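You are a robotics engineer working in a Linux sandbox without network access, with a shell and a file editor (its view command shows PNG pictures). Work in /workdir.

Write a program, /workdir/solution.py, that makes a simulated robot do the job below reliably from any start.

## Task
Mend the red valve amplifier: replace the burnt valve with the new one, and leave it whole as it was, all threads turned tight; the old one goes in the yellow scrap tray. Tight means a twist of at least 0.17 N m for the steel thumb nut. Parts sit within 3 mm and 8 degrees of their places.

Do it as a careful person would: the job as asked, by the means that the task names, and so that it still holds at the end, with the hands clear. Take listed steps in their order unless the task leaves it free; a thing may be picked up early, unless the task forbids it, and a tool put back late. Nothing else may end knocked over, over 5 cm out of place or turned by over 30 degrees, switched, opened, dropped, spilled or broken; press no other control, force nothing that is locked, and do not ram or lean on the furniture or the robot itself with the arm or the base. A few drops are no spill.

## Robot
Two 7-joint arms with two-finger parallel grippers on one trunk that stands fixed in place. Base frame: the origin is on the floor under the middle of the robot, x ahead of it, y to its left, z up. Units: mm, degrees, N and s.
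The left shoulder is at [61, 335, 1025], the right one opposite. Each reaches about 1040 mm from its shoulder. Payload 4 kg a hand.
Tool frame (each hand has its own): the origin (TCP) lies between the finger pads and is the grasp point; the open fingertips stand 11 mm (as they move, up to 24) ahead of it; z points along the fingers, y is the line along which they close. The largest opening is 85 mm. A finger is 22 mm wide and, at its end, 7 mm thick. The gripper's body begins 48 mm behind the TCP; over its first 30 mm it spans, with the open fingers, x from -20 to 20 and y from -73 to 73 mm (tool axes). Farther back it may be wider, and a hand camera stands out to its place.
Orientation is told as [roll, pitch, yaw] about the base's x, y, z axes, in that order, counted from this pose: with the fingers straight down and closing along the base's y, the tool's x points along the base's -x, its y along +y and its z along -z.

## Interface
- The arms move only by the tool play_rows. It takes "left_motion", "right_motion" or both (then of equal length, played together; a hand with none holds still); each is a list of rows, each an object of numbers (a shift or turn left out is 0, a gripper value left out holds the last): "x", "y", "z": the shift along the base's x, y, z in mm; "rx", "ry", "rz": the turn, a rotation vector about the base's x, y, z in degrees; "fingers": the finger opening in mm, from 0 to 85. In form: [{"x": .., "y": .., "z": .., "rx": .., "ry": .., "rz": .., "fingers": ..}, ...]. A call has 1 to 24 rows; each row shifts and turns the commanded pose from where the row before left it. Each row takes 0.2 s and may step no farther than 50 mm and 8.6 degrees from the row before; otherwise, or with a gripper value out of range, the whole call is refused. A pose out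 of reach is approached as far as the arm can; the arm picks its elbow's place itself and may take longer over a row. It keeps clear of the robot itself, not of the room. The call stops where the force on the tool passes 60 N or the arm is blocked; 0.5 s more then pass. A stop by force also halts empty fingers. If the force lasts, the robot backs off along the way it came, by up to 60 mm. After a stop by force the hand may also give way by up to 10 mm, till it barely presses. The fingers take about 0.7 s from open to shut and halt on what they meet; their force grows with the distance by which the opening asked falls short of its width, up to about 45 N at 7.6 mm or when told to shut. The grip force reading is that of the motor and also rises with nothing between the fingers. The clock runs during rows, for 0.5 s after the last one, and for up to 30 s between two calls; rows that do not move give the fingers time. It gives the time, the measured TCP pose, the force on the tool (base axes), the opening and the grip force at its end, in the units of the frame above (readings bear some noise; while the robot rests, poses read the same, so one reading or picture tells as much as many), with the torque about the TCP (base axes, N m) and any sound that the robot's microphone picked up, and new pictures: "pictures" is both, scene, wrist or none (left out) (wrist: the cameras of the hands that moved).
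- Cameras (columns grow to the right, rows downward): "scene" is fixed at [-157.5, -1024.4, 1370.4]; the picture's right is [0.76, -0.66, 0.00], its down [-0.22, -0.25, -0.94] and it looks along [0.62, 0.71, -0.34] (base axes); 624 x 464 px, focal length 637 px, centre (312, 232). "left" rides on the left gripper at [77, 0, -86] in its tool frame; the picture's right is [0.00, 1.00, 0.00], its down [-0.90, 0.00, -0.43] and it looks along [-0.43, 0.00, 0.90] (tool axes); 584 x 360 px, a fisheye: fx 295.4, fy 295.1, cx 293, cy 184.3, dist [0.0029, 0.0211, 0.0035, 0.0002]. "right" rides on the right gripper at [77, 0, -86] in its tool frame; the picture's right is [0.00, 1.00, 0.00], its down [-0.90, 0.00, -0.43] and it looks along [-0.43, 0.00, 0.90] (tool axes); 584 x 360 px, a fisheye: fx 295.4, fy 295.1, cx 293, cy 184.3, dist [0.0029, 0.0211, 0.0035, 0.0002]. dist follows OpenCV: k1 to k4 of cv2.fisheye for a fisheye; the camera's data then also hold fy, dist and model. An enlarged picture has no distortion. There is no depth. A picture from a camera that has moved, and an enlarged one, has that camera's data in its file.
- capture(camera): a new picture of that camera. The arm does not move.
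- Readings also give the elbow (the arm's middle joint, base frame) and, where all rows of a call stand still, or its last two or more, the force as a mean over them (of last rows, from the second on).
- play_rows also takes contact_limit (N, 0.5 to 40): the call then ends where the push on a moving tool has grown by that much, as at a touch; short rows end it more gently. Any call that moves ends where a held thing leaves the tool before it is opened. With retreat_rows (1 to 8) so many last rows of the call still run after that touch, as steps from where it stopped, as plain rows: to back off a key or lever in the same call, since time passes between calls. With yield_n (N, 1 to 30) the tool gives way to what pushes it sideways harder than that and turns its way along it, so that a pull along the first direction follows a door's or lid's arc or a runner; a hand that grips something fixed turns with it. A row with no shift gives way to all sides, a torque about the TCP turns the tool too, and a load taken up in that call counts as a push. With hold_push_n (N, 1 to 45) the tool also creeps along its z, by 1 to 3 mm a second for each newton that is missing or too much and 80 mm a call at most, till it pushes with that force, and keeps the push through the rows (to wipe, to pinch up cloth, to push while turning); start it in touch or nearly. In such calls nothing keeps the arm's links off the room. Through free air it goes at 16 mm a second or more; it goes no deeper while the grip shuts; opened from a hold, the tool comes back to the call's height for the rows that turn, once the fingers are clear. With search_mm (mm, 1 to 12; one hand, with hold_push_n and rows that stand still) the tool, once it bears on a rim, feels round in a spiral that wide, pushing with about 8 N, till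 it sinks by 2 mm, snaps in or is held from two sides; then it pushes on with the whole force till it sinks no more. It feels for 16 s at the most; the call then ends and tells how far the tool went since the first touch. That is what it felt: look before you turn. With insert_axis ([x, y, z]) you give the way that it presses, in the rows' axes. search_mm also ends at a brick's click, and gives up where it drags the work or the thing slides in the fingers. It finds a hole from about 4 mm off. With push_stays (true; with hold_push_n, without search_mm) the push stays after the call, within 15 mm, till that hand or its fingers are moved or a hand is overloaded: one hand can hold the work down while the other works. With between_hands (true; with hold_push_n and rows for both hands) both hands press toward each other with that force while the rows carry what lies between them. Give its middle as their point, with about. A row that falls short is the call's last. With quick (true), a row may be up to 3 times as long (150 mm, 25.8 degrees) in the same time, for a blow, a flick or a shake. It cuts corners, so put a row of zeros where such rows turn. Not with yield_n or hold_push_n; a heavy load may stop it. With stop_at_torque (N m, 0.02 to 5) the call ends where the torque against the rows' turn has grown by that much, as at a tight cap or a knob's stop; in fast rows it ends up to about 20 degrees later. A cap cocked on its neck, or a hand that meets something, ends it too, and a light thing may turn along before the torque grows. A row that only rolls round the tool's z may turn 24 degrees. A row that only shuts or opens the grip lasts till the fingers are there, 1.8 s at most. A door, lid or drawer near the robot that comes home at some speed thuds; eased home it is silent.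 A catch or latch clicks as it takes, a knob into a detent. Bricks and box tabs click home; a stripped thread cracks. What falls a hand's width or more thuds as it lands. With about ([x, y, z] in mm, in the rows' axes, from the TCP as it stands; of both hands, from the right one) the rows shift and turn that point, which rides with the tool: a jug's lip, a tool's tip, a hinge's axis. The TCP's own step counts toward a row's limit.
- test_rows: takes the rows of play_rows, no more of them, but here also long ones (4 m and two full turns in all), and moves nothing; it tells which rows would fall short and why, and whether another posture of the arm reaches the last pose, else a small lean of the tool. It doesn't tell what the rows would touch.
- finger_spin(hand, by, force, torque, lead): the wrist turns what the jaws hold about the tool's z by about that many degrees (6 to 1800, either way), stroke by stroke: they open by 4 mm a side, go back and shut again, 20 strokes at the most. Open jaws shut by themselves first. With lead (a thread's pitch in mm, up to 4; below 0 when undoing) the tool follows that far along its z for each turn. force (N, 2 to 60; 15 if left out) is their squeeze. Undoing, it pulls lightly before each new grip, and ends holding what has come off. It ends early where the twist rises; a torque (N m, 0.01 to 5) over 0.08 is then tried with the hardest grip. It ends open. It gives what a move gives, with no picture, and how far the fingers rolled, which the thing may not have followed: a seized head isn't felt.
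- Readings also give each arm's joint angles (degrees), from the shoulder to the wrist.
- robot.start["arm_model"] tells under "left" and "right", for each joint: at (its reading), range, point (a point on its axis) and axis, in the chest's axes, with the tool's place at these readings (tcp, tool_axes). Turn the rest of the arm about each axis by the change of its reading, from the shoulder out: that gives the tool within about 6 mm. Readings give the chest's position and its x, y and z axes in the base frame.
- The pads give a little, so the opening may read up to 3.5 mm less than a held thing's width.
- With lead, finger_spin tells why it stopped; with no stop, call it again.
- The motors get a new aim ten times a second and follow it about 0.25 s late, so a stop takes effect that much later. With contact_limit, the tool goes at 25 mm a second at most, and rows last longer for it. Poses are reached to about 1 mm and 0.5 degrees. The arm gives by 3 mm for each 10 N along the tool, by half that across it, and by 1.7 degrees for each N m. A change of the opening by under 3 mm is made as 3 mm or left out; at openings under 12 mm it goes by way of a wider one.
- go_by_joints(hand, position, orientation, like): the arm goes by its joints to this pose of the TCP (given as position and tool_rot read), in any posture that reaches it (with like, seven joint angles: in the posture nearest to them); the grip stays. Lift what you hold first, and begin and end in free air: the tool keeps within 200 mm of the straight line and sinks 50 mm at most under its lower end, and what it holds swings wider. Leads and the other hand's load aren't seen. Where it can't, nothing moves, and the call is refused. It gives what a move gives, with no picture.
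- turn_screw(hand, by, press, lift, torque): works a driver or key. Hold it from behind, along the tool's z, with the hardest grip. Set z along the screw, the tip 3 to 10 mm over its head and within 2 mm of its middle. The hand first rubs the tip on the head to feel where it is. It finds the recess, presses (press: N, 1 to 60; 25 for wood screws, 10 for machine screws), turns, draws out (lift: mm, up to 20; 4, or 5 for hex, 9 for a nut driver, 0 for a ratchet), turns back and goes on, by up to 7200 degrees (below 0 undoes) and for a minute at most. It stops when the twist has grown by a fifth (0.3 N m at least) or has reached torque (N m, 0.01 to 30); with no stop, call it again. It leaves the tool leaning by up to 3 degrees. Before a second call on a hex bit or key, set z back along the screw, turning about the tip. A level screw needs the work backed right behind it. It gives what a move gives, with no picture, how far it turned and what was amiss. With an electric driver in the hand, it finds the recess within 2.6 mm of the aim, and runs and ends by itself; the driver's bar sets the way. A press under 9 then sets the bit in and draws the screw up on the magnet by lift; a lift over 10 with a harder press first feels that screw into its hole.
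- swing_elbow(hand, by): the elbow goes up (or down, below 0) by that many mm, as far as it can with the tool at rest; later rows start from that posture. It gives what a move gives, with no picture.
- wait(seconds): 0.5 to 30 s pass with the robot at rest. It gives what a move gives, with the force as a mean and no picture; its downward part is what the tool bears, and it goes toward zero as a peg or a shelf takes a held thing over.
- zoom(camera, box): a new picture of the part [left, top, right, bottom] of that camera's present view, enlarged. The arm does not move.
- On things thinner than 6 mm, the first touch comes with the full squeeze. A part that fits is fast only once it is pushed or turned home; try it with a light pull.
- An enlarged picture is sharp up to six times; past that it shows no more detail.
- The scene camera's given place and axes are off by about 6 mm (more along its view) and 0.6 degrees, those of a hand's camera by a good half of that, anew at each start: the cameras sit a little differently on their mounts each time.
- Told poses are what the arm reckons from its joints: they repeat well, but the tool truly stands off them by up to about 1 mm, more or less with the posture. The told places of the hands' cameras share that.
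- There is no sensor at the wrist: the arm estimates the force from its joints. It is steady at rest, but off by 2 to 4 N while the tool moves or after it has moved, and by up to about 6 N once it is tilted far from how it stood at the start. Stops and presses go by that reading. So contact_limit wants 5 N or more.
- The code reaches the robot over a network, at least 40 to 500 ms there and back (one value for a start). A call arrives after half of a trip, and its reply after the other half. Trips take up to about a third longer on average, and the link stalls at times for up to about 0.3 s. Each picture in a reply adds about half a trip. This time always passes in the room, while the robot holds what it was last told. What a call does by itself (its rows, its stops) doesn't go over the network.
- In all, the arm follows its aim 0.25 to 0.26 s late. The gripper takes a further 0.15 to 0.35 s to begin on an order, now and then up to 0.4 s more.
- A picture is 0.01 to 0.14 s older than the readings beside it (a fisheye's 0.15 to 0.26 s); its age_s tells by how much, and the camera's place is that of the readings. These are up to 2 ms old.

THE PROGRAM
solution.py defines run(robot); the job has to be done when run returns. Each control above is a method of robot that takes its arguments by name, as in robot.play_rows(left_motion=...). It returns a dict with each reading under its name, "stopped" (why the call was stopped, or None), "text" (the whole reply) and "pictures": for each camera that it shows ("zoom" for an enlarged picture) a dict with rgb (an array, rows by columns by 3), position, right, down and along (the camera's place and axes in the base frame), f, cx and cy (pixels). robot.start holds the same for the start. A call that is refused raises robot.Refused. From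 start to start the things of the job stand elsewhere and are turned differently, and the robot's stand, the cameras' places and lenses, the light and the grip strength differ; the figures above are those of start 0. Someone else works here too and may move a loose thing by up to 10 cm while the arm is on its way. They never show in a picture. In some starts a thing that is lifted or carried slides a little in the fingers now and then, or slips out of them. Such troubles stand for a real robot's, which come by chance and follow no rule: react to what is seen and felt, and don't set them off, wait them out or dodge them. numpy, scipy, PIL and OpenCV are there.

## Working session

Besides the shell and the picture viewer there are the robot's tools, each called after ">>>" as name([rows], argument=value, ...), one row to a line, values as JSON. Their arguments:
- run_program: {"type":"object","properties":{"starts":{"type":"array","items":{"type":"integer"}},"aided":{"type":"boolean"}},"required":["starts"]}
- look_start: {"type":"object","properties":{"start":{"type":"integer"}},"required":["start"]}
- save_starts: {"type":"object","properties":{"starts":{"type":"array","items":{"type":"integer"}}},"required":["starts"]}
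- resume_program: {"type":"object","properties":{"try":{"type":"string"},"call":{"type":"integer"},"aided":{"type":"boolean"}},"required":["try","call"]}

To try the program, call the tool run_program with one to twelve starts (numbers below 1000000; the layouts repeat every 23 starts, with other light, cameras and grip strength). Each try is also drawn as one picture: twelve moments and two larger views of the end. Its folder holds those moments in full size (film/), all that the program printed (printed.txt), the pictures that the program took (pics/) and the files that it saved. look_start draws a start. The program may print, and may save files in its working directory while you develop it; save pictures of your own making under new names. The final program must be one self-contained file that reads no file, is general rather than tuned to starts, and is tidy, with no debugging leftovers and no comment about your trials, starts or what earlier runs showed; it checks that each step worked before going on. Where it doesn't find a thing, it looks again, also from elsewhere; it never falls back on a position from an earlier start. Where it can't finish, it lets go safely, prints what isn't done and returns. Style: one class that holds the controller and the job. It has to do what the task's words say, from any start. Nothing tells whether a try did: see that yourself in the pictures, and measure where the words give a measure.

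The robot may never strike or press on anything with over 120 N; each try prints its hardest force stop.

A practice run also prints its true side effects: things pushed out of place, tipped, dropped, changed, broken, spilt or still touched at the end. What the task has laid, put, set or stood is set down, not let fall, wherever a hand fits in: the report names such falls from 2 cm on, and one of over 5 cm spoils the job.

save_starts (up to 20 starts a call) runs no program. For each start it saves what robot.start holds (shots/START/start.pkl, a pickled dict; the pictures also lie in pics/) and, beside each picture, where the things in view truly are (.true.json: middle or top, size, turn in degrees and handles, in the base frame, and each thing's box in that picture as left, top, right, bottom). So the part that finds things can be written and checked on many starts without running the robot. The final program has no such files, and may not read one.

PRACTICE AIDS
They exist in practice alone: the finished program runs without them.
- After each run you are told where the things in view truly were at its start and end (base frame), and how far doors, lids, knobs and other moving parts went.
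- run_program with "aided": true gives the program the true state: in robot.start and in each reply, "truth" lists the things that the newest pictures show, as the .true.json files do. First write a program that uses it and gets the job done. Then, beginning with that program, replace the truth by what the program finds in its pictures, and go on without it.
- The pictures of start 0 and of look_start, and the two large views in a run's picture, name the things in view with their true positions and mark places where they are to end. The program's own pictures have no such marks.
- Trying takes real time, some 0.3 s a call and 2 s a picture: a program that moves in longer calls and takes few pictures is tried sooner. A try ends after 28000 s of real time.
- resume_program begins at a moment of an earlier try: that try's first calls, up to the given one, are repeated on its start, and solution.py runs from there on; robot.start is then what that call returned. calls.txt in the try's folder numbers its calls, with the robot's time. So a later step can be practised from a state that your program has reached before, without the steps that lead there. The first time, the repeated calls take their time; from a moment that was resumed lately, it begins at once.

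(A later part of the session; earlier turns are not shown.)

```bash
cd /workdir && sed -n 1,430p src/p4_job.py
```

```text
def middle(thing):
    return place(thing.pose, thing.kind.middle)


class Repair:
    """Moves the arms, keeps track of the things on the table, and does the job step by step.

    A step that goes wrong raises RuntimeError, and is then begun again from how things stand."""

    def __init__(self, robot):
        self.robot = robot
        self.state = dict(robot.start)
        self.heard, self.attempt, self.dice = '', 0, np.random.default_rng(0)
        self.shoulders = {hand: np.add(self.state['arm_model'][hand]['point'][1], self.state['chest position'])
                          for hand in HANDS}
        self.lenses = {hand: robot.start['pictures'][hand] for hand in HANDS}
        self.cameras = {hand: inv(self.tool(hand)) @ camera_pose(self.lenses[hand]) for hand in HANDS}
        self.mounts = {hand: frame() for hand in HANDS}
        self.doubts = {hand: MOUNT_DOUBT for hand in HANDS}
        self.offsets = {hand: frame() for hand in HANDS}
        self.hands, self.hand, self.held, self.grip = HANDS, None, None, None
        self.table, self.ground, self.margins, self.outline = TABLE_HEIGHT, None, None, None
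        self.things, self.cloths = [], []
        self.amplifier = self.add('amplifier', AMPLIFIER, frame(), True)
        self.guard = self.add('guard', GUARD, frame(), True)
        self.nuts = [self.add(f'{side} thumb nut', NUT, shift(x, 0, FLANGE), True)
                     for side, x in (('right', STUD_X), ('left', -STUD_X))]
        self.burnt = self.add('burnt valve', VALVE, SOCKET, True)
        self.new = self.add('new valve', VALVE, SOCKET)
        self.holder = self.add('valve holder', HOLDER)
        self.tray = self.add('scrap tray', TRAY)

    def add(self, name, kind, seat=None, seated=False):
        thing = SimpleNamespace(name=name, kind=kind, seat=seat, seated=seated, pose=None,
                                hand=None, origin=None, doubted=np.inf, strokes=0)
        self.things.append(thing)
        return thing

    def others(self, *but):
        return [thing for thing in self.things if thing.pose is not None and not any(thing is one for one in but)]

    # ------------------------------------------------------------ reach and room

    def tool(self, hand):
        rotation = Rotation.from_euler('xyz', self.state[hand + '_tool_rot'], degrees=True)
        return frame(rotation.as_matrix() @ DOWN, self.state[hand + '_position'])

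    def whim(self, like):
        """Chance amounts that vary the choice among poses once a step has failed twice."""
        return self.dice.random(np.shape(like)) * max(self.attempt - 1, 0) / 2

    def reach(self, hands, points):
        return np.min([norm(points - self.shoulders[hand], axis=-1) for hand in hands], 0)

    def nearest_hand(self, point):
        return min(self.hands, key=lambda hand: norm(point - self.shoulders[hand]))

    def ease(self, hand, poses):
        """How far the arm stays from its limits at tool poses; below 0 where it does not reach."""
        margins = []
        for swivel in 5, 40:
            joints, span = posture(hand, self.shoulders[hand], poses, swivel)
            stretch, level = norm(span, axis=-1), norm(span[..., :2], axis=-1)
            twist, bend, roll = np.moveaxis(joints[..., 4:], -1, 0)
            margins += [STRETCH - stretch, stretch - 330, level - 140, 140 - abs(twist),
                        3 * (112 - bend), 3 * (bend - 12), 168 - abs(roll)]
        return np.min(margins, 0)

    def within_reach(self, hand, poses):
        """The poses, drawn toward the shoulder as far as the arm's length asks."""
        span = where(poses) - WRIST * poses[..., :3, 2] - self.shoulders[hand]
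        level = norm(span[..., :2], axis=-1)
        excess = np.maximum(0, level - np.sqrt(np.maximum(STRETCH ** 2 - span[..., 2] ** 2, 1)))
        return frame(position=-span * [1, 1, 0] * (excess / level)[..., None]) @ poses

    def gap(self, points, things):
        gaps = [distance(thing.kind.solids, place(inv(thing.pose), points)) for thing in things]
        return np.min(gaps + [np.full(points.shape[:-1], 1000.)], 0)

    def room(self, poses, spheres, slack=0):
        """How far spheres that ride with the tool stay from all else; the table counts as slack farther."""
        centres = place(poses, spheres[:, :3])
        obstacles = self.others(self.held) + (self.cloths if self.attempt < 4 else [])
        gaps = np.minimum(self.gap(centres, obstacles), centres[..., 2] - self.table + slack)
        return (gaps - spheres[:, 3]).min(-1)

    def load(self, hand):
        """The hand and what it holds as spheres in the tool's frame."""
        spheres = hand_spheres(self.state[hand + '_width'])
        if self.held is None:
            return spheres
        points = place(inv(self.grip), body_points(self.held.kind.solids))
        return np.r_[spheres, np.c_[points, np.zeros(len(points))]]

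    def merit(self, hand, poses, kind):
        """How well the open hand can come down to each of the tool poses; -inf where it cannot."""
        ease = np.minimum(self.ease(hand, poses), self.ease(hand, shift(z=kind.lift) @ poses) + 5)
        room = np.where(ease > -5, 8., 0)
        for height in 0, 12, 30:
            open_ = room > 1
            if open_.any():
                room[open_] = np.minimum(room[open_], self.room(
                    shift(z=height) @ poses[open_], hand_spheres(kind.width + 12), 4))
        return np.where(room > 1, np.minimum(ease, 30) / 30 + room / 4 + tilt(poses) / 120 + self.whim(room), -np.inf)

    # ------------------------------------------------------------ moving

    def call(self, control, **arguments):
        reply = getattr(self.robot, control)(**arguments)
        self.state.update(reply)
        self.heard += str(reply.get('heard', ''))
        if self.held is not None:
            thing = self.held
            thing.pose = self.tool(self.hand) @ inv(self.grip)
            if self.state[self.hand + '_width'] < thing.kind.width * .55:
                self.held = None
                if norm((middle(thing) - place(thing.origin, thing.kind.middle))[:2]) < 20:
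                    thing.pose = thing.origin
                else:
                    thing.pose = shift(z=self.surface(middle(thing)) + 15 - middle(thing)[2]) @ thing.pose
                raise RuntimeError(f'the {thing.name} slipped out of the fingers')
        return reply

    def play(self, rows, **options):
        """Play rows with the hand in use; gives the reason of a stop."""
        for first in range(0, len(rows), 24):
            stopped = self.call('play_rows', **{self.hand + '_motion': rows[first:first + 24]}, **options)['stopped']
            if stopped:
                return stopped

    def here(self):
        return self.tool(self.hand)

    def fingers(self, opening):
        self.play([{'fingers': float(opening)}, {}])

    def glide(self, goal, step=30, **options):
        return self.play(as_rows(self.here(), sweep(self.here(), goal, step)) + [{}], **options)

    def settle(self, goal):
        for _ in range(3):
            error = between(self.here(), goal)
            if norm(error[:3]) < .6 and norm(error[3:]) < .4:
                break
            self.glide(goal)

    def descend(self, goal, step):
        """Go down to a goal or to a touch; a stop that proves to be no touch is passed."""
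        for _ in range(4):
            height = self.here()[2, 3]
            if not self.glide(goal, step, contact_limit=7) or height - self.here()[2, 3] < 1.5:
                break
        return self.here()[2, 3] - goal[2, 3]

    def rise(self, height, step=20):
        self.glide(self.within_reach(self.hand, shift(z=height) @ self.here()), step)

    def use(self, hand):
        """Make a hand the one in use, with the other one out of the way."""
        if self.hand not in (None, hand):
            self.travel(self.rest(self.hand))
        self.hand = hand

    def rest(self, hand):
        x, y, _ = self.shoulders[hand]
        return shift(x + 480, y * 1.4, self.table + 270) @ pointing(np.sign(y) * 15, 20, 180)

    def jump(self, goal):
        """Go to a pose by the joints, into the arm's easiest posture; tells whether there was a way."""
        like = posture(self.hand, self.shoulders[self.hand], goal, 20)[0]
        angles = Rotation.from_matrix(goal[:3, :3] @ DOWN).as_euler('xyz', degrees=True)
        try:
            self.call('go_by_joints', hand=self.hand, position=where(goal).tolist(), orientation=angles.tolist(),
                      like=like.tolist())
        except self.robot.Refused:
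            return False
        return True

    def route(self, goal, level, extra_roll):
        """The legs of a way up to a level, across and down to a goal."""
        start = self.here()
        corners = [start] + [shift(z=max(0, level - pose[2, 3])) @ pose for pose in (start, goal)] + [goal]
        legs = [sweep(a, b, 35, extra_roll * (number == 1)) for number, (a, b) in enumerate(zip(corners, corners[1:]))]
        return [self.within_reach(self.hand, leg) for leg in legs]

    def way(self, goal):
        """Rows that lead to a pose by the lowest way that is clear, or None where the arm cannot follow them."""
        spheres, start = self.load(self.hand), self.here()
        ends = np.minimum(self.room(np.array([start, goal]), spheres), 8) - 3
        for extra_roll in 0, 1:
            for level in np.arange(min(start[2, 3], goal[2, 3]), self.table + 400, 20):
                legs = self.route(goal, level, extra_roll)
                needs = ends[0], 16, ends[1]
                if all(self.room(leg, spheres).min() > need for leg, need in zip(legs, needs)):
                    break
            poses = np.concatenate(legs)
            trial = as_rows(start, poses[::-(len(poses) // 24 + 1)][::-1])
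            if 'short' not in self.robot.test_rows(**{self.hand + '_motion': trial})['text']:
                return [row for begin, leg in zip([start, legs[0][-1], legs[1][-1]], legs)
                        for row in as_rows(begin, leg) + [{}]] + [{}]

    def contorted(self):
        """Whether the wrist has bent over backward, or the shoulder is wound up; an empty arm unwinds early."""
        angles = self.state[self.hand + '_joint angles']
        winding = abs(angles[0]), abs(angles[2])
        return angles[5] < 0 or max(winding) > 155 or (self.held is None and sum(winding) > 200)

    def travel(self, goal):
        """Go to a pose along a clear way, or else high over everything by the joints."""
        rows = self.way(goal)
        stopped = rows and self.play(rows)
        if not stopped and (not rows or self.contorted()):
            up, across, _ = self.route(goal, self.table + 290, 0)
            self.glide(up[-1])
            above = self.jump(across[-1]) or rows or self.jump(self.rest(self.hand)) and self.jump(across[-1])
            stopped = self.glide(goal) if above else self.play(self.way(goal) or [])
        if stopped or norm(where(self.here()) - where(goal)) > 15:
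            raise RuntimeError(f'the {self.hand} hand did not get there: {stopped}')

    # ------------------------------------------------------------ looking

    def picture(self, target=None, span=None):
        """A view from the hand in use: the whole one, or one enlarged to a span round a target."""
        hand, tool = self.hand, self.here()
        if span is None:
            picture = self.call('capture', camera=hand)['pictures'][hand]
        else:
            lens, point = self.lenses[hand], place(inv(tool @ self.cameras[hand]), target)
            size = np.array(lens['rgb'].shape[1::-1])
            half = min(lens['f'] * np.arctan(span / norm(point)), size[1] / 2 - 2)
            centre = np.clip(pixels(lens, point), half + 1, size - half - 1)
            picture = self.call('zoom', camera=hand, box=[*(centre - half).tolist(), *(centre + half).tolist()])
            picture = picture['pictures']['zoom']
        spheres = hand_spheres(self.state[hand + '_width'])
        view = as_view(picture, self.mounts[hand], np.c_[place(tool, spheres[:, :3]), spheres[:, 3]])
        view.pose = self.offsets[hand] @ view.pose
        return view

    def look(self, hand, target, span, side=0, roll=0, whole=False):
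        """A view of a target from one side, with the hand leaning so that its shadow falls short."""
        hand = self.hand if self.held else hand
        self.use(hand)
        if not self.held and self.state[hand + '_width'] < 80:
            self.fingers(85)
        azimuth, lean, back = combinations(range(-90, 91, 15), range(5, 71, 5), range(0, 161, 40))
        poses = shift(*target) @ pointing(heading(target - self.shoulders[hand]) + azimuth, lean, 180 + roll)
        poses = poses @ shift(z=-back - np.clip(1.5 * span, 150, 300))
        cost = abs(azimuth - side) / 30 + abs(lean - 35) / 10 + back / 50 + 2 * self.whim(lean)
        cost += 100 * (self.ease(hand, poses) < 5)
        for index in np.argsort(cost)[:80]:
            if cost[index] < 100 and self.room(poses[index], self.load(hand)) > 25:
                self.travel(poses[index])
                return self.picture(target, None if whole else span)
        raise RuntimeError(f'the {hand} hand cannot look there')

    def looks(self, hand, target, span):
        return [self.look(hand, target, span, side, side) for side in (-30, 30)]

    def base(self, point):
        """The thing on which another one would rest at a point; None on the bare table."""
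        for thing in self.amplifier, self.tray:
            if thing.pose is not None:
                x, y, _ = place(inv(thing.pose), point)
                floor = thing.kind.solids[0]
                if abs(x - floor.x) < floor.a and abs(y - floor.y) < floor.b:
                    return thing

    def surface(self, point):
        base = self.base(point)
        return base.pose[2, 3] + max(base.kind.solids[0].top, 0) if base else self.table

    def assembly(self, thing):
        """The things that go with a thing, and the kind that they make together."""
        if thing is not self.amplifier:
            return [thing], thing.kind
        parts = [part for part in self.things if part.seated]
        return parts, AMPLIFIER._replace(solids=[solid for part in parts for solid in moved(part.kind.solids, part.seat)])

    def fitted(self, kind, pose, views, others, doubt=(8, 8, .5, 0, 0, 8), about=None):
        """How well the views bear out a pose, and that pose laid onto them."""
        for search in max(kind.size / 16, 5 if about is None else 12), 1:
            sights = [sight(view, kind.solids, pose, others) for view in views]
            if min(len(points) for _, points, _ in sights) < 25:
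                return 0, pose
            centre = shift(*np.concatenate([points for _, points, _ in sights]).mean(0))
            motion, _, support = align(sights, centre if about is None else about, doubt, search, self.doubts[self.hand])
            pose = motion @ pose
            if support.mean() < .2:
                break
        return support.mean(), pose

    def spot(self, thing, views, centre, radius):
        """Find a thing near a centre in views; tells whether it is there."""
        parts, kind = self.assembly(thing)
        others = self.others(*parts)
        fits = [(0, None) if thing.pose is None else self.fitted(kind, thing.pose, views, others)]
        if thing.origin is not None and self.base(middle(thing)) is self.amplifier:
            fits += [self.fitted(kind, shift(z=z) @ thing.pose, views, others, (8, 8, 2, 3, 3, 8)) for z in (-7, 7, 14)]
        if max(support for support, _ in fits) < SURE:
            surfaces = {self.table}
            if thing.pose is not None and kind.grips is not None:
                surfaces |= {self.surface(point) for point in chart(centre, radius, 0, 25).reshape(-1, 3)}
            fits += [fit for surface in surfaces for fit in self.finds(kind, surface, views, others, centre, radius)]
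        support, pose = max(fits, key=lambda fit: fit[0])
        if support < SEEN:
            return False
        if thing is self.guard and pose[:3, 0] @ thing.pose[:3, 0] < 0:
            pose = pose @ turn('z', 180)
        for part in parts:
            part.pose = pose @ part.seat if thing is self.amplifier else pose
        return True

    def finds(self, kind, surface, views, others, centre, radius):
        """The likeliest poses of a kind on a surface, each tried both ways round, with their support."""
        for stances, height in kind.stances:
            poses = seek(kind, shift(z=surface) @ stances, surface + height, views, centre, radius)
            for pose in [pose for pose in poses if self.plausible(kind, pose, surface, others)][:6]:
                pivot = shift(*place(pose, kind.middle))
                for guess in pose, pivot @ turn('z', 180) @ inv(pivot) @ pose:
                    support, found = self.fitted(kind, guess, views, others)
                    yield support * self.plausible(kind, found, surface, others), found

    def plausible(self, kind, pose, surface, others):
        """Whether a thing could rest at a pose: on the table, on that surface, and within nothing else."""
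        centre = place(pose, kind.middle)
        if self.outline is not None and cv2.pointPolygonTest(self.outline, centre[:2].tolist(), False) < 0:
            return False
        if kind.grips is not None and abs(self.surface(centre) - surface) > 2:
            return False
        return self.gap(place(pose, body_points(kind.solids)), others).min() > -6

    def scan(self, thing, hand, centre, radius, focus=None):
        """Look for a thing from two sides; the new valve is sought together with its holder."""
        hand = hand or self.nearest_hand(centre)
        if focus is not None:
            return self.spot(thing, self.looks(hand, place(thing.pose, focus), 110), middle(thing), radius)
        if thing is not self.new:
            return self.spot(thing, self.looks(hand, centre, radius + thing.kind.size), centre, radius)
        views = self.looks(hand, centre, max(radius + VALVE.size, 100))
        last, self.new.pose = self.new.pose, None
        if norm(middle(self.holder) - centre) < radius + 65:
            self.spot(self.holder, views, centre, max(radius, 90))
        support, pose = self.fitted(VALVE, self.holder.pose @ IN_HOLDER, views, self.others())
        self.new.pose = pose if support > SEEN else last
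        return self.spot(self.new, views, centre, radius)

    def locate(self, thing, hand=None, focus=None, hint=None):
        """Find a thing afresh: where it was, then round about, and at last all over the table."""
        last = thing.pose
        if last is not None:
            hint = middle(thing)
            if self.scan(thing, hand, hint, 25, focus):
                return
        areas = chart(hint, 600, self.table + 20, 200).reshape(-1, 3)
        areas = [area for area in sorted(areas, key=lambda area: norm(area - hint)) if self.worth_a_look(area)]
        for area in [hint] + areas:
            if self.scan(thing, None, area, 130) and self.scan(thing, hand, middle(thing), 25, focus):
                return
            thing.pose = last
        raise RuntimeError(f'the {thing.name} is nowhere to be seen')

    def worth_a_look(self, point):
        near = self.reach(self.hands, point) < 950 and point[0] > 250
        return near and (self.margins is None or self.margin(chart(point, 80, 0, 40)).max() > 15)

    def check(self, thing, target):
        """Make sure, from where the hand is, that a thing has not been moved; one doubt at a place is enough."""
        parts, kind = self.assembly(thing)
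        view = self.picture(target, min(kind.size + 20, 130))
        support, pose = self.fitted(kind, thing.pose, [view], self.others(*parts))
        drift = norm(place(pose, kind.middle) - middle(thing))
        if (support < .35 or drift > 6) and norm(thing.doubted - middle(thing)) > 5:
            thing.doubted = middle(thing)
            raise RuntimeError(f'the {thing.name} seems to have been moved')

    def inspect(self):
        """Tells whether the held thing has sunk or swung in the fingers, and if so notes how it sits now."""
        thing, tool = self.held, self.here()
        view, fits = self.picture(middle(thing), thing.kind.size + 20), []
        view.pose = inv(self.offsets[self.hand]) @ view.pose
        pads = shift(*place(tool, [0, 0, 14])) @ turn('z', heading(tool[:3, 1]) - 90)
        for sink, angle in zip(*combinations((0, 6, 12), (0, -8, 8, -16, 16))):
            guess = pads @ shift(z=-sink) @ turn('y', angle) @ inv(pads) @ thing.pose
            support, pose = self.fitted(thing.kind, guess, [view], [], (1, 1, 3, .3, 1.5, .3), pads)
            ahead, _, sink, _, angle, _ = between(frame(), inv(pads) @ pose @ inv(thing.pose) @ pads)
            fits.append((support - norm([3 * ahead, sink, 2 * angle]) / 150, norm([ahead, sink, angle]), pose))
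        support, change, pose = max(fits, key=lambda fit: fit[0])
        if support < .4 or change < 5:
            return False
        thing.pose, self.grip = pose, inv(pose) @ tool
        return True

    # ------------------------------------------------------------ getting to know the table

    def survey(self):
        grid = chart((650, 0), 900, self.table + CHASSIS_HEIGHT, 10)
        redness = 0
        for picture in self.robot.start['pictures'].values():
            shown, bright, red, yellow = tints(as_view(picture, frame(), np.zeros((0, 4))), grid)
            redness += ndimage.gaussian_filter(1. * (shown & (bright > 50) & (red > .55) & (red > 2 * yellow)), 15)
        hint = grid[np.unravel_index(np.argmax(redness), redness.shape)]
        self.hands = [hand for hand in HANDS if self.reach([hand], hint) < self.reach(HANDS, hint) + 250]
        for self.hand in self.hands:
            if any(self.doubts[self.hand]):
                self.mounts[self.hand] = shift(z=MOUNT_GUESSES[self.attempt % 3])
            if not self.jump(self.rest(self.hand)):
                self.travel(self.rest(self.hand))
        self.hand = None
        self.locate(self.amplifier, hint=hint)
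        views = []
        for hand in sorted(self.hands, key=lambda hand: hand != self.hand):
            ends = [nut for nut in self.nuts if self.nearest_hand(middle(nut)) == hand]
            self.calibrate(hand, middle(min(self.nuts, key=lambda nut: norm(middle(nut) - self.shoulders[hand]))))
            for nut in ends:
                for beyond, side in (1.5, -20), (3.2, 20):
                    target = place(self.amplifier.pose, [nut.seat[0, 3] * beyond, 70, -CHASSIS_HEIGHT])
                    views.append(self.look(hand, target, 200, side, whole=True))
        tray = self.map_table(views)
        self.locate(self.tray, hint=tray)
        self.locate(self.holder, hint=place(self.amplifier.pose, [310, 40, 20 - CHASSIS_HEIGHT]))
        self.locate(self.new, hint=middle(self.holder))

    def calibrate(self, hand, target):
        """Learn how a camera sits on its hand, from views of the amplifier all round a target."""
        parts, kind = self.assembly(self.amplifier)
        views = [self.look(hand, target, 115, side, roll) for side, roll in ((-45, -80), (0, 0), (45, 80))]
        fits = []
        for along in MOUNT_GUESSES:
```

```bash
cd /workdir && sed -n 430,860p src/p4_job.py
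```

```text
        for along in MOUNT_GUESSES:
            pose, mount = self.amplifier.pose, shift(z=along)
            for search in 14, 2:
                sights = [sight(remounted(view, mount), kind.solids, pose, []) for view in views]
                motion, change, support = align(sights, shift(*target), (10, 10, 1, 0, 0, 3), search, MOUNT_DOUBT)
                pose, mount = motion @ pose, mount @ change
            fits.append((support.mean(), pose, mount))
        support, pose, mount = max(fits, key=lambda fit: fit[0])
        if support < SURE:
            raise RuntimeError(f'the views of the {hand} hand do not agree')
        self.mounts[hand], self.doubts[hand] = self.mounts[hand] @ mount, np.zeros(6)
        for part in parts:
            part.pose = pose @ part.seat
        self.table = self.amplifier.pose[2, 3] - CHASSIS_HEIGHT

    def map_table(self, views):
        """Note where the table is bare and where cloth lies; gives the place that looks most like the tray."""
        self.ground = chart(middle(self.amplifier), 900, self.table, 5)
        near = norm(self.ground - middle(self.amplifier), axis=2) < 450
        bare, blue, yellow = np.zeros((3,) + near.shape, bool)
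        for view in views:
            shown, bright, warm, golden = tints(view, self.ground)
            shown &= norm(self.ground - where(view.pose), axis=2) < 2 * (view.pose[2, 3] - self.table)
            wood = shown & near & (bright > 70) & (abs(warm - .3) < .2) & (abs(golden - .5) < .4)
            bright, warm, golden = (values - np.median(values[wood]) for values in (np.log(bright + 5), warm, golden))
            bare |= shown & (bright > -.75) & (abs(warm) < .17) & (abs(golden + .05) < .3)
            blue |= shown & (bright > -1.2) & (warm + golden < -1.2)
            yellow |= shown & (bright > -.6) & (golden > .35) & (warm < 0)
        labels, _ = ndimage.label(ndimage.binary_opening(ndimage.median_filter(bare, 3), iterations=2))
        self.margins = 5 * ndimage.distance_transform_edt(labels == np.bincount(labels[labels > 0]).argmax())
        self.outline = cv2.convexHull(self.ground[self.margins > 0][:, :2].astype(np.float32))
        labels, count = ndimage.label(ndimage.binary_opening(blue & (self.margins == 0), iterations=2))
        self.cloths = [self.cloth(self.ground[labels == label][:, :2]) for label in range(1, count + 1)]
        yellowness = ndimage.gaussian_filter(1. * yellow, 10)
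        return self.ground[np.unravel_index(np.argmax(yellowness), yellowness.shape)]

    def cloth(self, points):
        """A heap of cloth as a row of boxes over the points that it covers."""
        strips = points[:, 1] // 30
        corners = [(points[strips == strip].min(0), points[strips == strip].max(0)) for strip in np.unique(strips)]
        solids = [Solid(*(low + high) / 2, *(high - low) / 2 + 6, 0, 65) for low, high in corners]
        return SimpleNamespace(kind=SimpleNamespace(solids=solids), pose=shift(z=self.table))

    def margin(self, points):
        """How far points lie inside the bare part of the table."""
        cells = np.round((points[..., :2] - self.ground[0, 0, :2]) / 5).astype(int).clip(0, len(self.margins) - 1)
        return self.margins[cells[..., 1], cells[..., 0]]

    def parking(self, thing, hands):
        """The aim of putting a thing on a free place of the table within reach of one of the hands."""
        kind = thing.kind
        if kind is GUARD:
            stances = headings(15)
        elif kind is NUT and tilt(thing.pose) < 135:
            stances = headings(30)
        else:
            stances = kind.stances[kind is NUT][0][::3]
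        spots = self.ground[::7, ::7][self.margins[::7, ::7] > 30]
        spots = spots[self.reach(hands, spots) < 765]
        goals = (frame(position=spots)[:, None] @ stances).reshape(-1, 4, 4)
        outline = body_points([part._replace(top=part.foot) for part in kind.solids])
        margin = self.margin(place(goals, outline)).min(1)
        goals, margin = goals[margin > 25], margin[margin > 25]
        gap = self.gap(place(goals, outline), self.others(thing) + self.cloths).min(1)
        worth = np.minimum(gap, 100) / 40 + np.minimum(margin, 80) / 40 - norm(where(goals) - middle(thing), axis=1) / 250
        worth -= np.maximum(self.reach(hands, where(goals)) - 660, 0) / 50
        if kind is GUARD:
            worth -= abs(wrapped(heading(goals[:, :3, 0]) - heading(thing.pose[:3, 0]))) / 90
        return Aim(goals[gap > 25], self.hands, kind.grips, worth[gap > 25])

    # ------------------------------------------------------------ taking and putting

    def best_grasp(self, thing, aim):
        """The hand, the spin of a thing and the grip that take it best for an aim, or None."""
        kind, best, choice = thing.kind, -np.inf, None
        for hand in aim.hands:
            take = self.merit(hand, thing.pose @ kind.spins[:, None] @ aim.grips, kind)
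            usable = np.flatnonzero(take.max(0) > -np.inf)
            pose, thing.pose = thing.pose, None
            put = self.merit(hand, aim.goals[:, None] @ aim.grips[usable], kind) + np.reshape(aim.worth, (-1, 1))
            thing.pose = pose
            for index, total in zip(usable, take.max(0)[usable] + put.max(0, initial=-np.inf)):
                if total > best:
                    best, choice = total, (hand, kind.spins[take[:, index].argmax()], aim.grips[index])
        return choice

    def take(self, thing, aim):
        choice = self.best_grasp(thing, aim)
        if choice is None:
            raise RuntimeError(f'there is no way to take the {thing.name}')
        hand, spin, grip = choice
        self.grasp(thing, hand, thing.pose @ spin @ grip)
        if thing.kind is NUT and not self.loose():
            thing.seated = True
            raise RuntimeError(f'the {thing.name} is held by its thread')
        self.lift(thing, thing.pose @ spin)

    def grasp(self, thing, hand, pose):
        """Come down over a thing and shut the fingers on it."""
        self.use(hand)
        self.travel(shift(z=thing.kind.lift) @ pose)
        self.check(self.amplifier if thing.seated else thing, middle(thing))
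        self.fingers(thing.kind.width + 12)
        self.descend(shift(z=35) @ pose, 8)
        self.settle(shift(z=35) @ pose)
        if self.descend(pose, 4) > 3:
            raise RuntimeError(f'the fingers met something on their way down to the {thing.name}')
        self.fingers(0)
        if self.state[hand + '_width'] < thing.kind.width / 2:
            thing.seated = False
        if abs(self.state[hand + '_width'] - thing.kind.width) > 4:
            raise RuntimeError(f'the fingers missed the {thing.name}')

    def lift(self, thing, pose):
        """Lift the gripped thing from its pose."""
        tool = self.here()
        offset = place(inv(tool) @ pose, thing.kind.middle)[1]
        self.held, self.grip = thing, inv(pose) @ tool @ shift(y=offset)
        thing.origin, thing.seated, thing.hand = pose, False, self.hand
        self.glide(shift(z=24) @ tool, 4)
        self.glide(shift(z=thing.kind.lift) @ tool, 15)

    def best_goal(self, aim):
        """The goal of an aim that is best for the held thing; if need be, one where the fingers touch first."""
        for height in 0, 8:
            poses = shift(z=height) @ aim.goals @ self.grip
            merit = self.merit(self.hand, poses, self.held.kind) + aim.worth
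            merit -= [norm(between(self.here(), pose)[3:]) / 360 for pose in poses]
            if merit.max(initial=-np.inf) > -np.inf:
                return aim.goals[merit.argmax()]
        raise RuntimeError(f'there is no way to put the {self.held.name} down')

    def lower(self, aim, near=12):
        """Bring the held thing down onto the best goal of an aim; gives that goal."""
        thing = self.held
        for _ in range(3):
            goal = self.best_goal(aim)
            self.travel(shift(z=thing.kind.lift) @ goal @ self.grip)
            thing.origin = goal
            if not self.inspect():
                break
        self.settle(shift(z=thing.kind.lift) @ goal @ self.grip)
        base = self.base(place(goal, thing.kind.middle))
        if base:
            self.check(base, where(goal))
        self.touch_down(goal, near)
        return goal

    def touch_down(self, goal, near):
        """Bring the held thing straight down on a goal till it touches, and slowly from near above it."""
        if self.descend(shift(z=near) @ goal @ self.grip, 8) < 3:
            self.settle(shift(z=near) @ goal @ self.grip)
            self.descend(shift(z=-8) @ goal @ self.grip, 2.5)

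    def too_high(self, goal):
        return middle(self.held)[2] - place(goal, self.held.kind.middle)[2]

    def feel_in(self, width):
        """Feel round with the held thing, which bears on a rim, till it sinks in."""
        self.play([{}] * 4, hold_push_n=8, search_mm=width, insert_axis=[0, 0, -1])

    def release(self):
        kind, self.held = self.held.kind, None
        self.fingers(kind.width + 12)
        self.rise(kind.lift)

    def set_down(self, aim):
        goal = self.lower(aim)
        if self.too_high(goal) > 9:
            self.margins[norm(self.ground - where(goal), axis=2) < self.held.kind.size] = 0
            raise RuntimeError(f'something is in the way of the {self.held.name}')
        self.release()

    def fetch(self, thing, aim):
        """Have a thing in hand for an aim, making it easier to take first where that is needed."""
        if self.held is thing:
            return
        for _ in range(3):
            self.locate(thing, thing.hand)
            if self.best_grasp(thing, aim):
                break
            self.make_way(thing, aim)
        self.take(thing, aim)

    def make_way(self, thing, aim):
        """Move the holder a little, or else the thing itself, so that the thing can be taken for its aim."""
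        shunts = [(thing, self.parking(thing, self.hands))]
        if thing is self.new and tilt(thing.pose) > 45 and not self.holder.hand:
            goals = frame(position=where(headings(30) @ shift(x=30))) @ self.holder.pose
            gap = self.gap(place(goals, body_points(HOLDER.solids)), self.others(self.holder) + self.cloths).min(1)
            shunts.insert(0, (self.holder, Aim(goals[gap > 4], self.hands, HOLDER.grips, gap[gap > 4] / 10)))
        for mover, shunt in shunts:
            home, helpful = mover.pose, []
            for index in self.dice.permutation(len(shunt.goals))[:80]:
                mover.pose = shunt.goals[index]
                if self.best_grasp(thing, aim):
                    helpful.append(index)
            mover.pose = home
            shunt = shunt._replace(goals=shunt.goals[helpful], worth=shunt.worth[helpful])
            if helpful and self.best_grasp(mover, shunt):
                self.take(mover, shunt)
                self.set_down(shunt)
                return

    def park(self, thing):
        """Put a thing on a free place of the table."""
        if self.held is not thing:
            if thing.seated:
                self.locate(self.amplifier, focus=where(thing.seat))
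            else:
                self.locate(thing, thing.hand)
                if self.base(middle(thing)) is None and tilt(thing.pose) < 10:
                    return
            self.take(thing, self.parking(thing, self.hands))
        self.set_down(self.parking(thing, [self.hand]))

    # ------------------------------------------------------------ the thumb nuts

    def nut_grasp(self, nut):
        """Look at a nut's stud; gives the hand and its pose, in the middle of a stroke, that turn the nut best."""
        def best(hands):
            poses = self.amplifier.pose @ nut.seat @ shift(z=THREAD) @ NUT.grips[:2]
            strokes = poses[:, None] @ turn('z', np.array([-STROKE, 0, STROKE]) / 2)
            ease = {(hand, index): self.ease(hand, strokes[index]).min() for hand in hands for index in range(2)}
            hand, index = max(ease, key=ease.get)
            return hand, poses[index]

        hand, _ = best([self.hand] if self.held else self.hands)
        self.locate(self.amplifier, hand, where(nut.seat))
        return best([hand])

    def centre(self, pose, sense):
        """Grip a nut from the two ends of a stroke by turns, so that the fingers draw the hand over its axis.

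        How far that is from the pose where the nut was seen corrects all later views of this hand."""
        for end in -sense, sense, -sense, sense:
            across = self.here()[:3, 1] * [1, 1, 0]
            drawn = frame(position=across * (across @ (where(self.here()) - where(pose))))
            pose, self.offsets[self.hand] = drawn @ pose, drawn @ self.offsets[self.hand]
            self.fingers(NUT.width + 8)
            self.settle(pose @ turn('z', end * STROKE / 2))
            self.fingers(0)

    def strokes(self, nut, sense, count):
        """Turn the gripped nut by so many strokes, from the end of one; sense 1 tightens."""
        onward = [{'rz': -sense * STROKE / 3, 'z': -sense * .25}] * 3
        back = [{key: -value for key, value in row.items()} for row in onward]
        stopped = self.play(([{'fingers': NUT.width + 8.}] + back + [{'fingers': 0.}] + onward) * count)
        nut.strokes -= sense * count
        if stopped or abs(self.state[self.hand + '_width'] - NUT.width) > 4:
            raise RuntimeError(f'the {nut.name} cannot be turned: {stopped}')

    def loose(self):
        """Whether what is gripped follows a light pull."""
        height = self.here()[2, 3]
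        self.play([{'z': 4.}, {}, {}])
        followed = self.here()[2, 3] - height > 1.5
        self.play([{'z': -4.}, {}])
        return followed

    def remove_nut(self, nut):
        if nut.seated:
            hand, pose = self.nut_grasp(nut)
            self.grasp(nut, hand, pose)
            self.centre(pose, -1)
            for _ in range(30):
                self.strokes(nut, -1, 3)
                if self.loose():
                    break
            else:
                raise RuntimeError(f'the {nut.name} does not come off')
            self.lift(nut, self.here() @ inv(NUT.grips[0]))
        self.park(nut)

    def fit_nut(self, nut):
        hand, pose = self.nut_grasp(nut)
        if nut.seated:
            self.grasp(nut, hand, pose)
        else:
            self.start_nut(nut, Aim((pose @ inv(NUT.grips[0]))[None], [hand], NUT.grips[:1]))
        self.centre(pose, 1)
        self.tighten(nut)
        self.rise(NUT.lift)

    def start_nut(self, nut, aim):
        """Set a nut on its stud, and keep it gripped till the thread holds it."""
        self.fetch(nut, aim)
        goal = self.lower(aim, 14)
        if not self.catches(nut):
            self.touch_down(goal, 14)
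            self.feel_in(3.5)
            if not self.catches(nut):
                raise RuntimeError(f'the {nut.name} missed its stud')
        self.held, nut.seated, nut.pose = None, True, self.amplifier.pose @ nut.seat

    def catches(self, nut):
        """Turn the held nut back a little and then onward; tells whether the thread has taken it."""
        pose = nut.pose
        self.glide(pose @ turn('z', 25) @ self.grip)
        self.glide(shift(z=-.7) @ pose @ turn('z', -25) @ self.grip)
        return not self.loose()

    def tighten(self, nut):
        """Give a nut as many strokes as took it off, then more till it has twice in a row borne the twist asked for."""
        end, firm = self.here(), 0
        self.strokes(nut, 1, max(nut.strokes, 0))
        for _ in range(20):
            self.strokes(nut, 1, 2)
            self.fingers(NUT.width + 8)
            self.settle(end @ turn('z', -STROKE))
            stopped = self.call('finger_spin', hand=self.hand, by=STROKE - 8, torque=TIGHT)['stopped']
            firm = firm + 1 if 'torque asked' in str(stopped) else 0
            self.settle(end)
            if firm == 2:
                return
        raise RuntimeError(f'the {nut.name} does not get tight')

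    # ------------------------------------------------------------ the valves and the guard

    def scrapped(self):
        """Whether the burnt valve is seen to lie in the tray."""
        self.locate(self.tray)
        if self.burnt.seated or self.held:
            return False
        self.locate(self.burnt)
        return self.base(middle(self.burnt)) is self.tray and middle(self.burnt)[2] < self.table + 26

    def scrap_valve(self):
        if self.scrapped():
            return
        aim = Aim(self.tray.pose @ shift(z=TRAY_FLOOR) @ VALVE.stances[0][0], self.hands, VALVE.grips)
        if self.burnt.seated:
            self.locate(self.amplifier, self.nearest_hand(middle(self.tray)), where(SOCKET))
            self.take(self.burnt, aim)
        self.fetch(self.burnt, aim)
        self.set_down(aim)
        if not self.scrapped():
            raise RuntimeError('the burnt valve is not in the tray')

    def snapped(self):
        """Whether the new valve was heard to snap home, and not to come out since."""
        return 'snap' in self.heard.rpartition('pop')[2]

    def push_home(self, goal):
        if not self.snapped() and self.too_high(goal) < 16:
            self.play([{'z': -1.}] * 20, contact_limit=26)

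    def fit_valve(self):
        self.locate(self.amplifier, self.nearest_hand(middle(self.new)), where(SOCKET))
        aim = Aim(self.amplifier.pose @ SOCKET @ VALVE.spins, self.hands, VALVE.grips)
        self.fetch(self.new, aim)
        self.heard = ''
        goal = self.lower(aim, 20)
        if self.too_high(goal) < 9.5:
            self.push_home(goal)
        if not self.snapped():
            self.feel_in(5)
            self.push_home(goal)
        if not self.snapped():
            raise RuntimeError('the new valve did not go home')
        self.release()
        if not self.snapped():
            raise RuntimeError('the new valve came out again')
        self.new.seated, self.new.pose = True, self.amplifier.pose @ SOCKET

    def fit_guard(self):
        if self.held is None:
            self.locate(self.amplifier, self.guard.hand)
        aim = Aim(self.amplifier.pose[None], self.hands, GUARD.grips)
        self.fetch(self.guard, aim)
        goal = self.lower(aim, 24)
        if 5 < self.too_high(goal) < 20:
            self.feel_in(4)
        if self.too_high(goal) > 8:
            raise RuntimeError('the guard missed its studs')
        self.release()
        self.locate(self.guard, self.hand)
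        holes = [where(nut.seat) for nut in self.nuts]
        if norm(place(self.guard.pose, holes) - place(goal, holes), axis=1).max() > 7:
            raise RuntimeError('the guard does not sit on its studs')
        self.guard.seated = True

    # ------------------------------------------------------------ the job

    def recover(self, start_over):
        """Get clear after a mishap; a thing in hand is kept unless the step is to start over."""
        if self.hand is None:
            return
        if self.held is None:
            self.fingers(min(self.state[self.hand + '_width'] + 12, 85))
        self.rise(self.held.kind.lift if self.held else 50)
        if self.held and (start_over or self.held is self.holder):
            self.park(self.held)

    def persist(self, step, *arguments):
        for self.attempt in range(9):
            try:
                if self.attempt:
                    self.recover(self.attempt % 3 == 0)
                step(*arguments)
                return True
            except (RuntimeError, ValueError, self.robot.Refused) as mishap:
                print(f'{mishap}')
        return False

    def steps(self):
        return [('look over the table', self.survey),
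                *((f'take off the {nut.name}', self.remove_nut, nut) for nut in self.nuts),
                ('take off the guard', self.park, self.guard),
                ('lay the burnt valve in the tray', self.scrap_valve),
                ('fit the new valve', self.fit_valve),
                ('put the guard back', self.fit_guard),
                *((f'screw the {nut.name} tight', self.fit_nut, nut) for nut in self.nuts)]

    def finish(self):
        if self.held:
            self.park(self.held)
        if self.hand:
            self.travel(self.rest(self.hand))

    def run(self):
        steps = self.steps()
        while steps and self.persist(*steps[0][1:]):
            steps.pop(0)
        self.persist(self.finish)
        print('Not done: ' + '; '.join(step[0] for step in steps) if steps else 'The amplifier is mended.')


def run(robot):
    Repair(robot).run()
```

```bash
cd /workdir && cat dev/hooks.py && cat dev/edit.py && cat dev/bench.py && cat dev/off.py
```

```text
# ================= dev hooks
import pickle, time, builtins, traceback, os
np.set_printoptions(precision=1, suppress=True, linewidth=200)
_log = open('log.txt', 'a', buffering=1)
def log(*a): _log.write(' '.join(map(str, a)) + '\n')
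def print(*a):
    log('!!', *a)
    if a[0].startswith(('Not done', 'The amp')): builtins.print(a[0][:50])
NAMES = {'amplifier': 'red valve amplifier', 'guard': 'black valve guard', 'right thumb nut': 'steel thumb nut', 'left thumb nut': 'steel thumb nut', 'burnt valve': 'burnt valve', 'new valve': 'new valve', 'valve holder': 'wooden valve holder', 'scrap tray': 'yellow scrap tray'}
CENTRE = {'amplifier': (0, 29, 3), 'guard': (0, 0, 44), 'valve holder': (0, 0, 12.5), 'scrap tray': (0, 0, 15)}
class Dev(Repair):
    calls = 0; npic = 0; events = []
    def error(s, thing):
        if thing.pose is None: return None
        c = place(thing.pose, CENTRE.get(thing.name, thing.kind.middle))
        T = [t for t in s.state.get('truth') or [] if t['name'] == NAMES.get(thing.name) and 'centre' in t]
        if not T: return c
        t = min(T, key=lambda t: norm(c - t['centre']))
        return f"at {c} err {c - t['centre']} yaw {heading(thing.pose[:3, 0]):.1f}/{t['yaw']} tilt {tilt(thing.pose):.1f}/{t['tilt']}"
    def call(s, control, **a):
        before = s.state[(s.hand or 'left') + '_joint angles']
        try: r = super().call(control, **a)
        finally:
            s.calls += 1
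            if s.state.get('stopped') and control not in ('zoom', 'capture', 'finger_spin'): log('    stop', s.state['stopped'].split(';')[0].replace('the force on the tool changed by as much as was asked', 'touch')[8:120], where(s.here()), s.state[s.hand + '_contact_force'], s.state['time_s'])
        if r.get('heard'): log('    heard', r['heard'], s.state['time_s'])
        if control == 'finger_spin': s.tw.append(f"{'S' if r['stopped'] else '-'}{r['fingers rolled']:.0f}")
        if control == 'go_by_joints': log('    jump', np.round(before), np.round(s.state[s.hand + '_joint angles']))
        return r
    def picture(s, *a):
        v = super().picture(*a); v.n = s.npic; s.npic += 1
        os.makedirs('v', exist_ok=True)
        p = dict(v.lens); p['rgb'] = cv2.imencode('.png', p['rgb'])[1]
        pickle.dump(dict(pic=p, pose=v.pose, tool=s.here(), hand=s.hand, width=s.state[s.hand + '_width'], truth=s.state.get('truth'), held=s.held and s.held.name, grip=s.grip,
                         things={t.name: (t.pose, t.seated) for t in s.things}), open(f'v/{v.n}.pkl', 'wb'))
        return v
    def fitted(s, *a, **k):
        r = super().fitted(*a, **k); s.fits.append(round(float(r[0]), 2)); return r
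    fits = []
    def spot(s, thing, views, centre, radius):
        t = time.process_time(); r = super().spot(thing, views, centre, radius)
        log(f'  spot {thing.name} r{radius} {s.hand} views', [v.n for v in views], r, s.fits, s.error(thing), f'cpu {time.process_time() - t:.1f}'); s.fits = []
        return r
    def inspect(s):
        g = s.grip
        before = s.held.pose; r = super().inspect(); after = s.held.pose
        s.held.pose = before; e0 = s.error(s.held); s.held.pose = after
        log('  inspect', s.held.name, 'view', s.npic - 1, s.fits[::5] + [max(s.fits)], 'change', between(inv(g), inv(s.grip)), '\n     was', e0, '\n     now', s.error(s.held)); s.fits = []; return r
    def calibrate(s, hand, target):
        super().calibrate(hand, target); log('  calibrate', hand, between(frame(), s.mounts[hand]), s.error(s.guard))
    def take(s, thing, aim):
        t = time.process_time(); r = super().best_grasp(thing, aim)
        if r: g = r[2]; log('  grasp', thing.name, r[0], 'lean', round(180 - tilt(g)), 'camera', 'top' if g[2, 0] > 0 else 'below', 'h', round(place(g, [0, 0, 16])[2]), 'tool lean', round(180 - tilt(thing.pose @ r[1] @ g)), f'cpu {time.process_time() - t:.1f}')
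        super().take(thing, aim)
    def make_way(s, thing, aim):
        t = time.process_time(); log('  make way for', thing.name); super().make_way(thing, aim); log(f'  made way cpu {time.process_time() - t:.1f}')
    def centre(s, pose, sense):
        o = where(s.offsets[s.hand]); super().centre(pose, sense); log('  centre', s.hand, where(s.offsets[s.hand]) - o, 'total', where(s.offsets[s.hand]), 'F', s.state[s.hand + '_contact_force'], 'at', where(s.here()))
    def catches(s, nut):
        r = super().catches(nut); log('  catches', r, where(nut.pose), s.state[s.hand + '_contact_force']); return r
    def jump(s, goal):
        r = super().jump(goal)
        if not r: log('    jump refused', where(s.here()), where(goal), np.round(s.state[s.hand + '_joint angles']))
        return r
    def check(s, thing, target):
        try: super().check(thing, target)
        finally: log('  check', thing.name, 'view', s.npic - 1, s.fits, s.error(thing)); s.fits = []
    def lower(s, *a, **k):
        r = super().lower(*a, **k); log('  lowered', s.held.name, round(s.too_high(r), 1), where(r), 'joints', np.round(s.state[s.hand + '_joint angles']), 't', s.state['time_s']); return r
    def feel_in(s, w):
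        a = s.here(); t = s.state['time_s']; super().feel_in(w); log('  felt', between(a, s.here()), 'F', s.state[s.hand + '_contact_force'], 'dt', round(s.state['time_s'] - t))
    def lift(s, thing, pose):
        log('  lift', thing.name, s.hand, 'strokes', thing.strokes, 'width', s.state[s.hand + '_width'], 'force', s.state[s.hand + '_grasp_force'], 'joints', np.round(s.state[s.hand + '_joint angles']), 't', s.state['time_s']); super().lift(thing, pose)
    def release(s):
        log('  release', s.held.name, middle(s.held), 'F', s.state[s.hand + '_contact_force']); super().release()
    def tighten(s, nut):
        s.tw = []
        try: super().tighten(nut)
        finally: log('  tighten', ' '.join(s.tw), 'z', round(s.here()[2, 3], 1)); s.tw = None
        s.picture(middle(nut), 40); log('  tight', s.error(nut))
    def persist(s, step, *a):
        s.fits = []
        log(f"== {step.__name__} {[t.name for t in a]} t {s.state['time_s']} cpu {time.process_time():.0f} wall {time.time() - s.t0:.0f}")
        s.save(step.__name__)
        return super().persist(step, *a)
    def save(s, tag):
        d = {k: v for k, v in s.__dict__.items() if k not in ('robot', 'state', 'lenses')}
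        pickle.dump(dict(d, time=s.state['time_s'], lenses={h: dict(l) for h, l in s.lenses.items()}, shoulders=s.shoulders, kinds=None,
                         things=[dict(vars(t), kind=None) for t in s.things], cloths=[(c.pose, [tuple(p) for p in c.kind.solids]) for c in s.cloths], **{k: None for k in ('amplifier', 'guard', 'nuts', 'burnt', 'new', 'holder', 'tray', 'held')}), open(f'state{s.stepno}.pkl', 'wb'))
        s.stepno += 1
    stepno = 0
    def restore(s, path):
        d = pickle.load(open(path, 'rb'))
        for k in ('mounts', 'hands', 'hand', 'table', 'ground', 'margins', 'outline', 'lenses', 'cameras', 'stepno', 'offsets', 'doubts'): setattr(s, k, d.get(k))
        s.doubts = s.doubts or {h: np.zeros(6) for h in HANDS}
        s.cloths = [SimpleNamespace(pose=p, kind=SimpleNamespace(solids=[Solid(*x) for x in c])) for p, c in d['cloths']]
        for k, t in enumerate(d['things']):
            vars(s.things[k]).update({a: b for a, b in t.items() if a != 'kind'})
    def steps(s): return super().steps()[s.stepno:LAST]
def run(robot):
    if RESUME:
        d = pickle.load(open(RESUME, 'rb')); robot.start.setdefault('pictures', {}).update(d['lenses'])
        if 'arm_model' not in robot.start: robot.start['arm_model'] = {h: {'point': [0, d['shoulders'][h] - robot.start['chest position']]} for h in HANDS}
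    j = Dev(robot); j.t0 = time.time()
    if RESUME: j.restore(RESUME)
    try: j.run()
    except Exception: log('!! CRASH', traceback.format_exc()); builtins.print('CRASH')
    log('end', j.state['time_s'], 'wall', round(time.time() - j.t0))
def sub(path, pairs):
    s = open('/workdir/' + path).read()
    for a, b in pairs:
        assert s.count(a) == 1, (s.count(a), a)
        s = s.replace(a, b)
    open('/workdir/' + path, 'w').write(s)
def span(path, a, b, new):
    s = open('/workdir/' + path).read()
    i = s.index(a); j = s.index(b, i)
    open('/workdir/' + path, 'w').write(s[:i] + new + s[j:])
"""bench.py NAME [RUNGLOB]: re-run spot from scratch on saved views"""
exec(open('/workdir/dev/off.py').read())
import re
TN={'new valve':'new valve','burnt valve':'burnt valve','right thumb nut':'thumb nut','left thumb nut':'thumb nut','guard':'guard','valve holder':'holder','scrap tray':'tray','amplifier':'amplifier'}
def cases(name, pattern='02[125]_start*', most=3):
    for d in sorted(glob.glob('/workdir/runs/'+pattern)):
        R=os.path.basename(d); n=0
        if not os.path.exists(d+'/state1.pkl') or not os.path.exists(d+'/v'): continue
        for l in open(d+'/log.txt'):
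            m=re.match(r'  spot (.*) r(\d+) (\w+) views \[(\d+), (\d+)\]',l)
            if m and name in m[1] and n<most:
                n+=1; yield R,m[1],int(m[2]),m[3],(int(m[4]),int(m[5]))
def setup(R,name,hand,ids):
    vs=[load(R,n) for n in ids]; j=job(R,1,vs[0]); j.hand=hand
    if hasattr(j,'doubts'): j.doubts={h:(0,)*6 for h in HANDS}
    thing=next(t for t in j.things if t.name==name)
    return j,thing,vs
if __name__=='__main__':
    out=[]; t0=time.time(); rng=np.random.default_rng(0)
    for R,name,r,hand,ids in cases(sys.argv[1],*sys.argv[2:3]):
        j,thing,vs=setup(R,name,hand,ids)
        T=[t for t in truth(vs[1],TN[name])]
        if not T: continue
        c=np.array([t.get('centre') or t['top'] for t in T]); 
        if thing.pose is not None: c=c[np.argsort(norm(c-middle(thing),axis=1))]
        c=c[0]
        if not all(inside(v,image_of(v,c),60) for v in vs): continue
        if name not in ('guard','burnt valve') and 'nut' not in name: thing.pose=None
        else: thing.pose=shift(2000,0,0)@thing.pose
        thing.origin=None
        sup=[]; f=j.fitted; j.fitted=lambda *a,**k:(lambda r:(sup.append((r[0],norm((place(r[1],thing.kind.middle)-c)[:2]))),r)[1])(f(*a,**k))
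        ok=j.spot(thing,vs,c+[*rng.uniform(-.5,.5,2)*r,0],r)
        e=norm((middle(thing)-c)[:2]) if ok else 99
        good=max([s for s,d in sup if d<8],default=0); bad=max([s for s,d in sup if d>=8],default=0)
        out.append((ok and e<8,good,bad,e,r))
        if not(ok and e<8) or bad>.5: print(R,name,r,ids,ok,round(e,1),round(good,2),round(bad,2))
    o=np.array(out,float); k=o[:,0]>0
    print(len(o),'ok',k.sum(),'good pct',np.percentile(o[k,1],[0,10,50]),'bad pct',np.percentile(o[:,2],[50,90,100]),'err',np.percentile(o[k,3],[50,90]),'cpu',round((time.time()-t0)/len(o),1))
"""offline helpers: rebuild a Repair from saved views"""
import sys, pickle, types, glob, os, time
import numpy as np, cv2
src = ''.join(open(f'/workdir/src/{n}.py').read() for n in ('p0_head', 'p1_geometry', 'p2_parts', 'p3_vision', 'p4_job'))
exec(compile(src, '/workdir/solution.py', 'exec'))
np.set_printoptions(precision=2, suppress=True, linewidth=200)
def load(run, n):
    d = pickle.load(open(f'/workdir/runs/{run}/v/{n}.pkl', 'rb'))
    d['pic']['rgb'] = cv2.imdecode(d['pic']['rgb'], 1)
    sp = hand_spheres(d['width'])
    v = as_view(d['pic'], inv(camera_pose(d['pic'])) @ d['pose'], np.c_[place(d['tool'], sp[:, :3]), sp[:, 3]]); v.d = d; v.n = n
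    return v
class Fake:
    Refused = KeyError
    def __init__(s, n=0): s.start = pickle.load(open(f'/workdir/shots/{n}/start.pkl', 'rb'))
def job(run, step, view=None):
    j = Repair(Fake()); d = pickle.load(open(f'/workdir/runs/{run}/state{step}.pkl', 'rb'))
    for k, v in d.items():
        if v is not None and k not in ('things', 'time', 'cloths'): setattr(j, k, v)
    j.doubts = {h: np.zeros(6) for h in HANDS}; j.hand = j.hand or 'left'
    j.cloths = [SimpleNamespace(pose=p, kind=SimpleNamespace(solids=[Solid(*x) for x in c])) for p, c in d.get('cloths', [])]
    for k, t in enumerate(d['things']):
        if t['name'] == 'cloth': j.cloths.append(SimpleNamespace(pose=t['pose'], kind=SimpleNamespace(solids=[Solid(*p) for p in t['kind']])))
        else: vars(j.things[k]).update({a: b for a, b in t.items() if a != 'kind'})
    if view is not None:
        for t in j.things:
            if t.name != 'cloth': t.pose, t.seated = view.d['things'][t.name]
    return j
def truth(v, name): return [t for t in v.d['truth'] or [] if name in t['name']]
def draw(v, items, gamma=.7):
    im = (255 * (v.image[..., ::-1] / 255) ** gamma).astype(np.uint8).copy()
    for solids, pose, col in items:
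        _, p, _ = sight(v, solids, pose, [])
        for u in image_of(v, p): cv2.circle(im, (int(u[0]), int(u[1])), 1, col, -1)
    c = np.zeros((584, 584, 3), np.uint8); c[:im.shape[0], :im.shape[1]] = im[:584, :584]
    cv2.putText(c, str(v.n), (4, 16), 0, .55, (0, 255, 255), 1)
    return c
def montage(ims, cols, scale=1):
    ims = [cv2.resize(i, None, fx=scale, fy=scale, interpolation=cv2.INTER_AREA) for i in ims]
    while len(ims) % cols: ims.append(0 * ims[0])
    cv2.imwrite('/tmp/m.png', np.vstack([np.hstack(ims[i:i + cols]) for i in range(0, len(ims), cols)]))
```

```bash
cd /workdir && (timeout 270 python dev/bench.py "new valve" '02[57]_start*' 2>&1 | tail -8) & cd /workdir && (timeout 270 python dev/bench.py "nut" '02[57]_start*' 2>&1 | tail -8); wait
```

```text
027_start83 new valve 130 (22, 23) False 99 0 0.21
027_start83 new valve 25 (24, 25) False 99 0 0.13
027_start83 new valve 25 (51, 52) False 99 0 0.14
62 ok 59 good pct [0.64 0.7  0.82] bad pct [0.33 0.41 0.44] err [1.04 2.56] cpu 1.1
39 ok 39 good pct [0.84 0.88 0.91] bad pct [0.14 0.22 0.25] err [0.86 1.54] cpu 1.9
```

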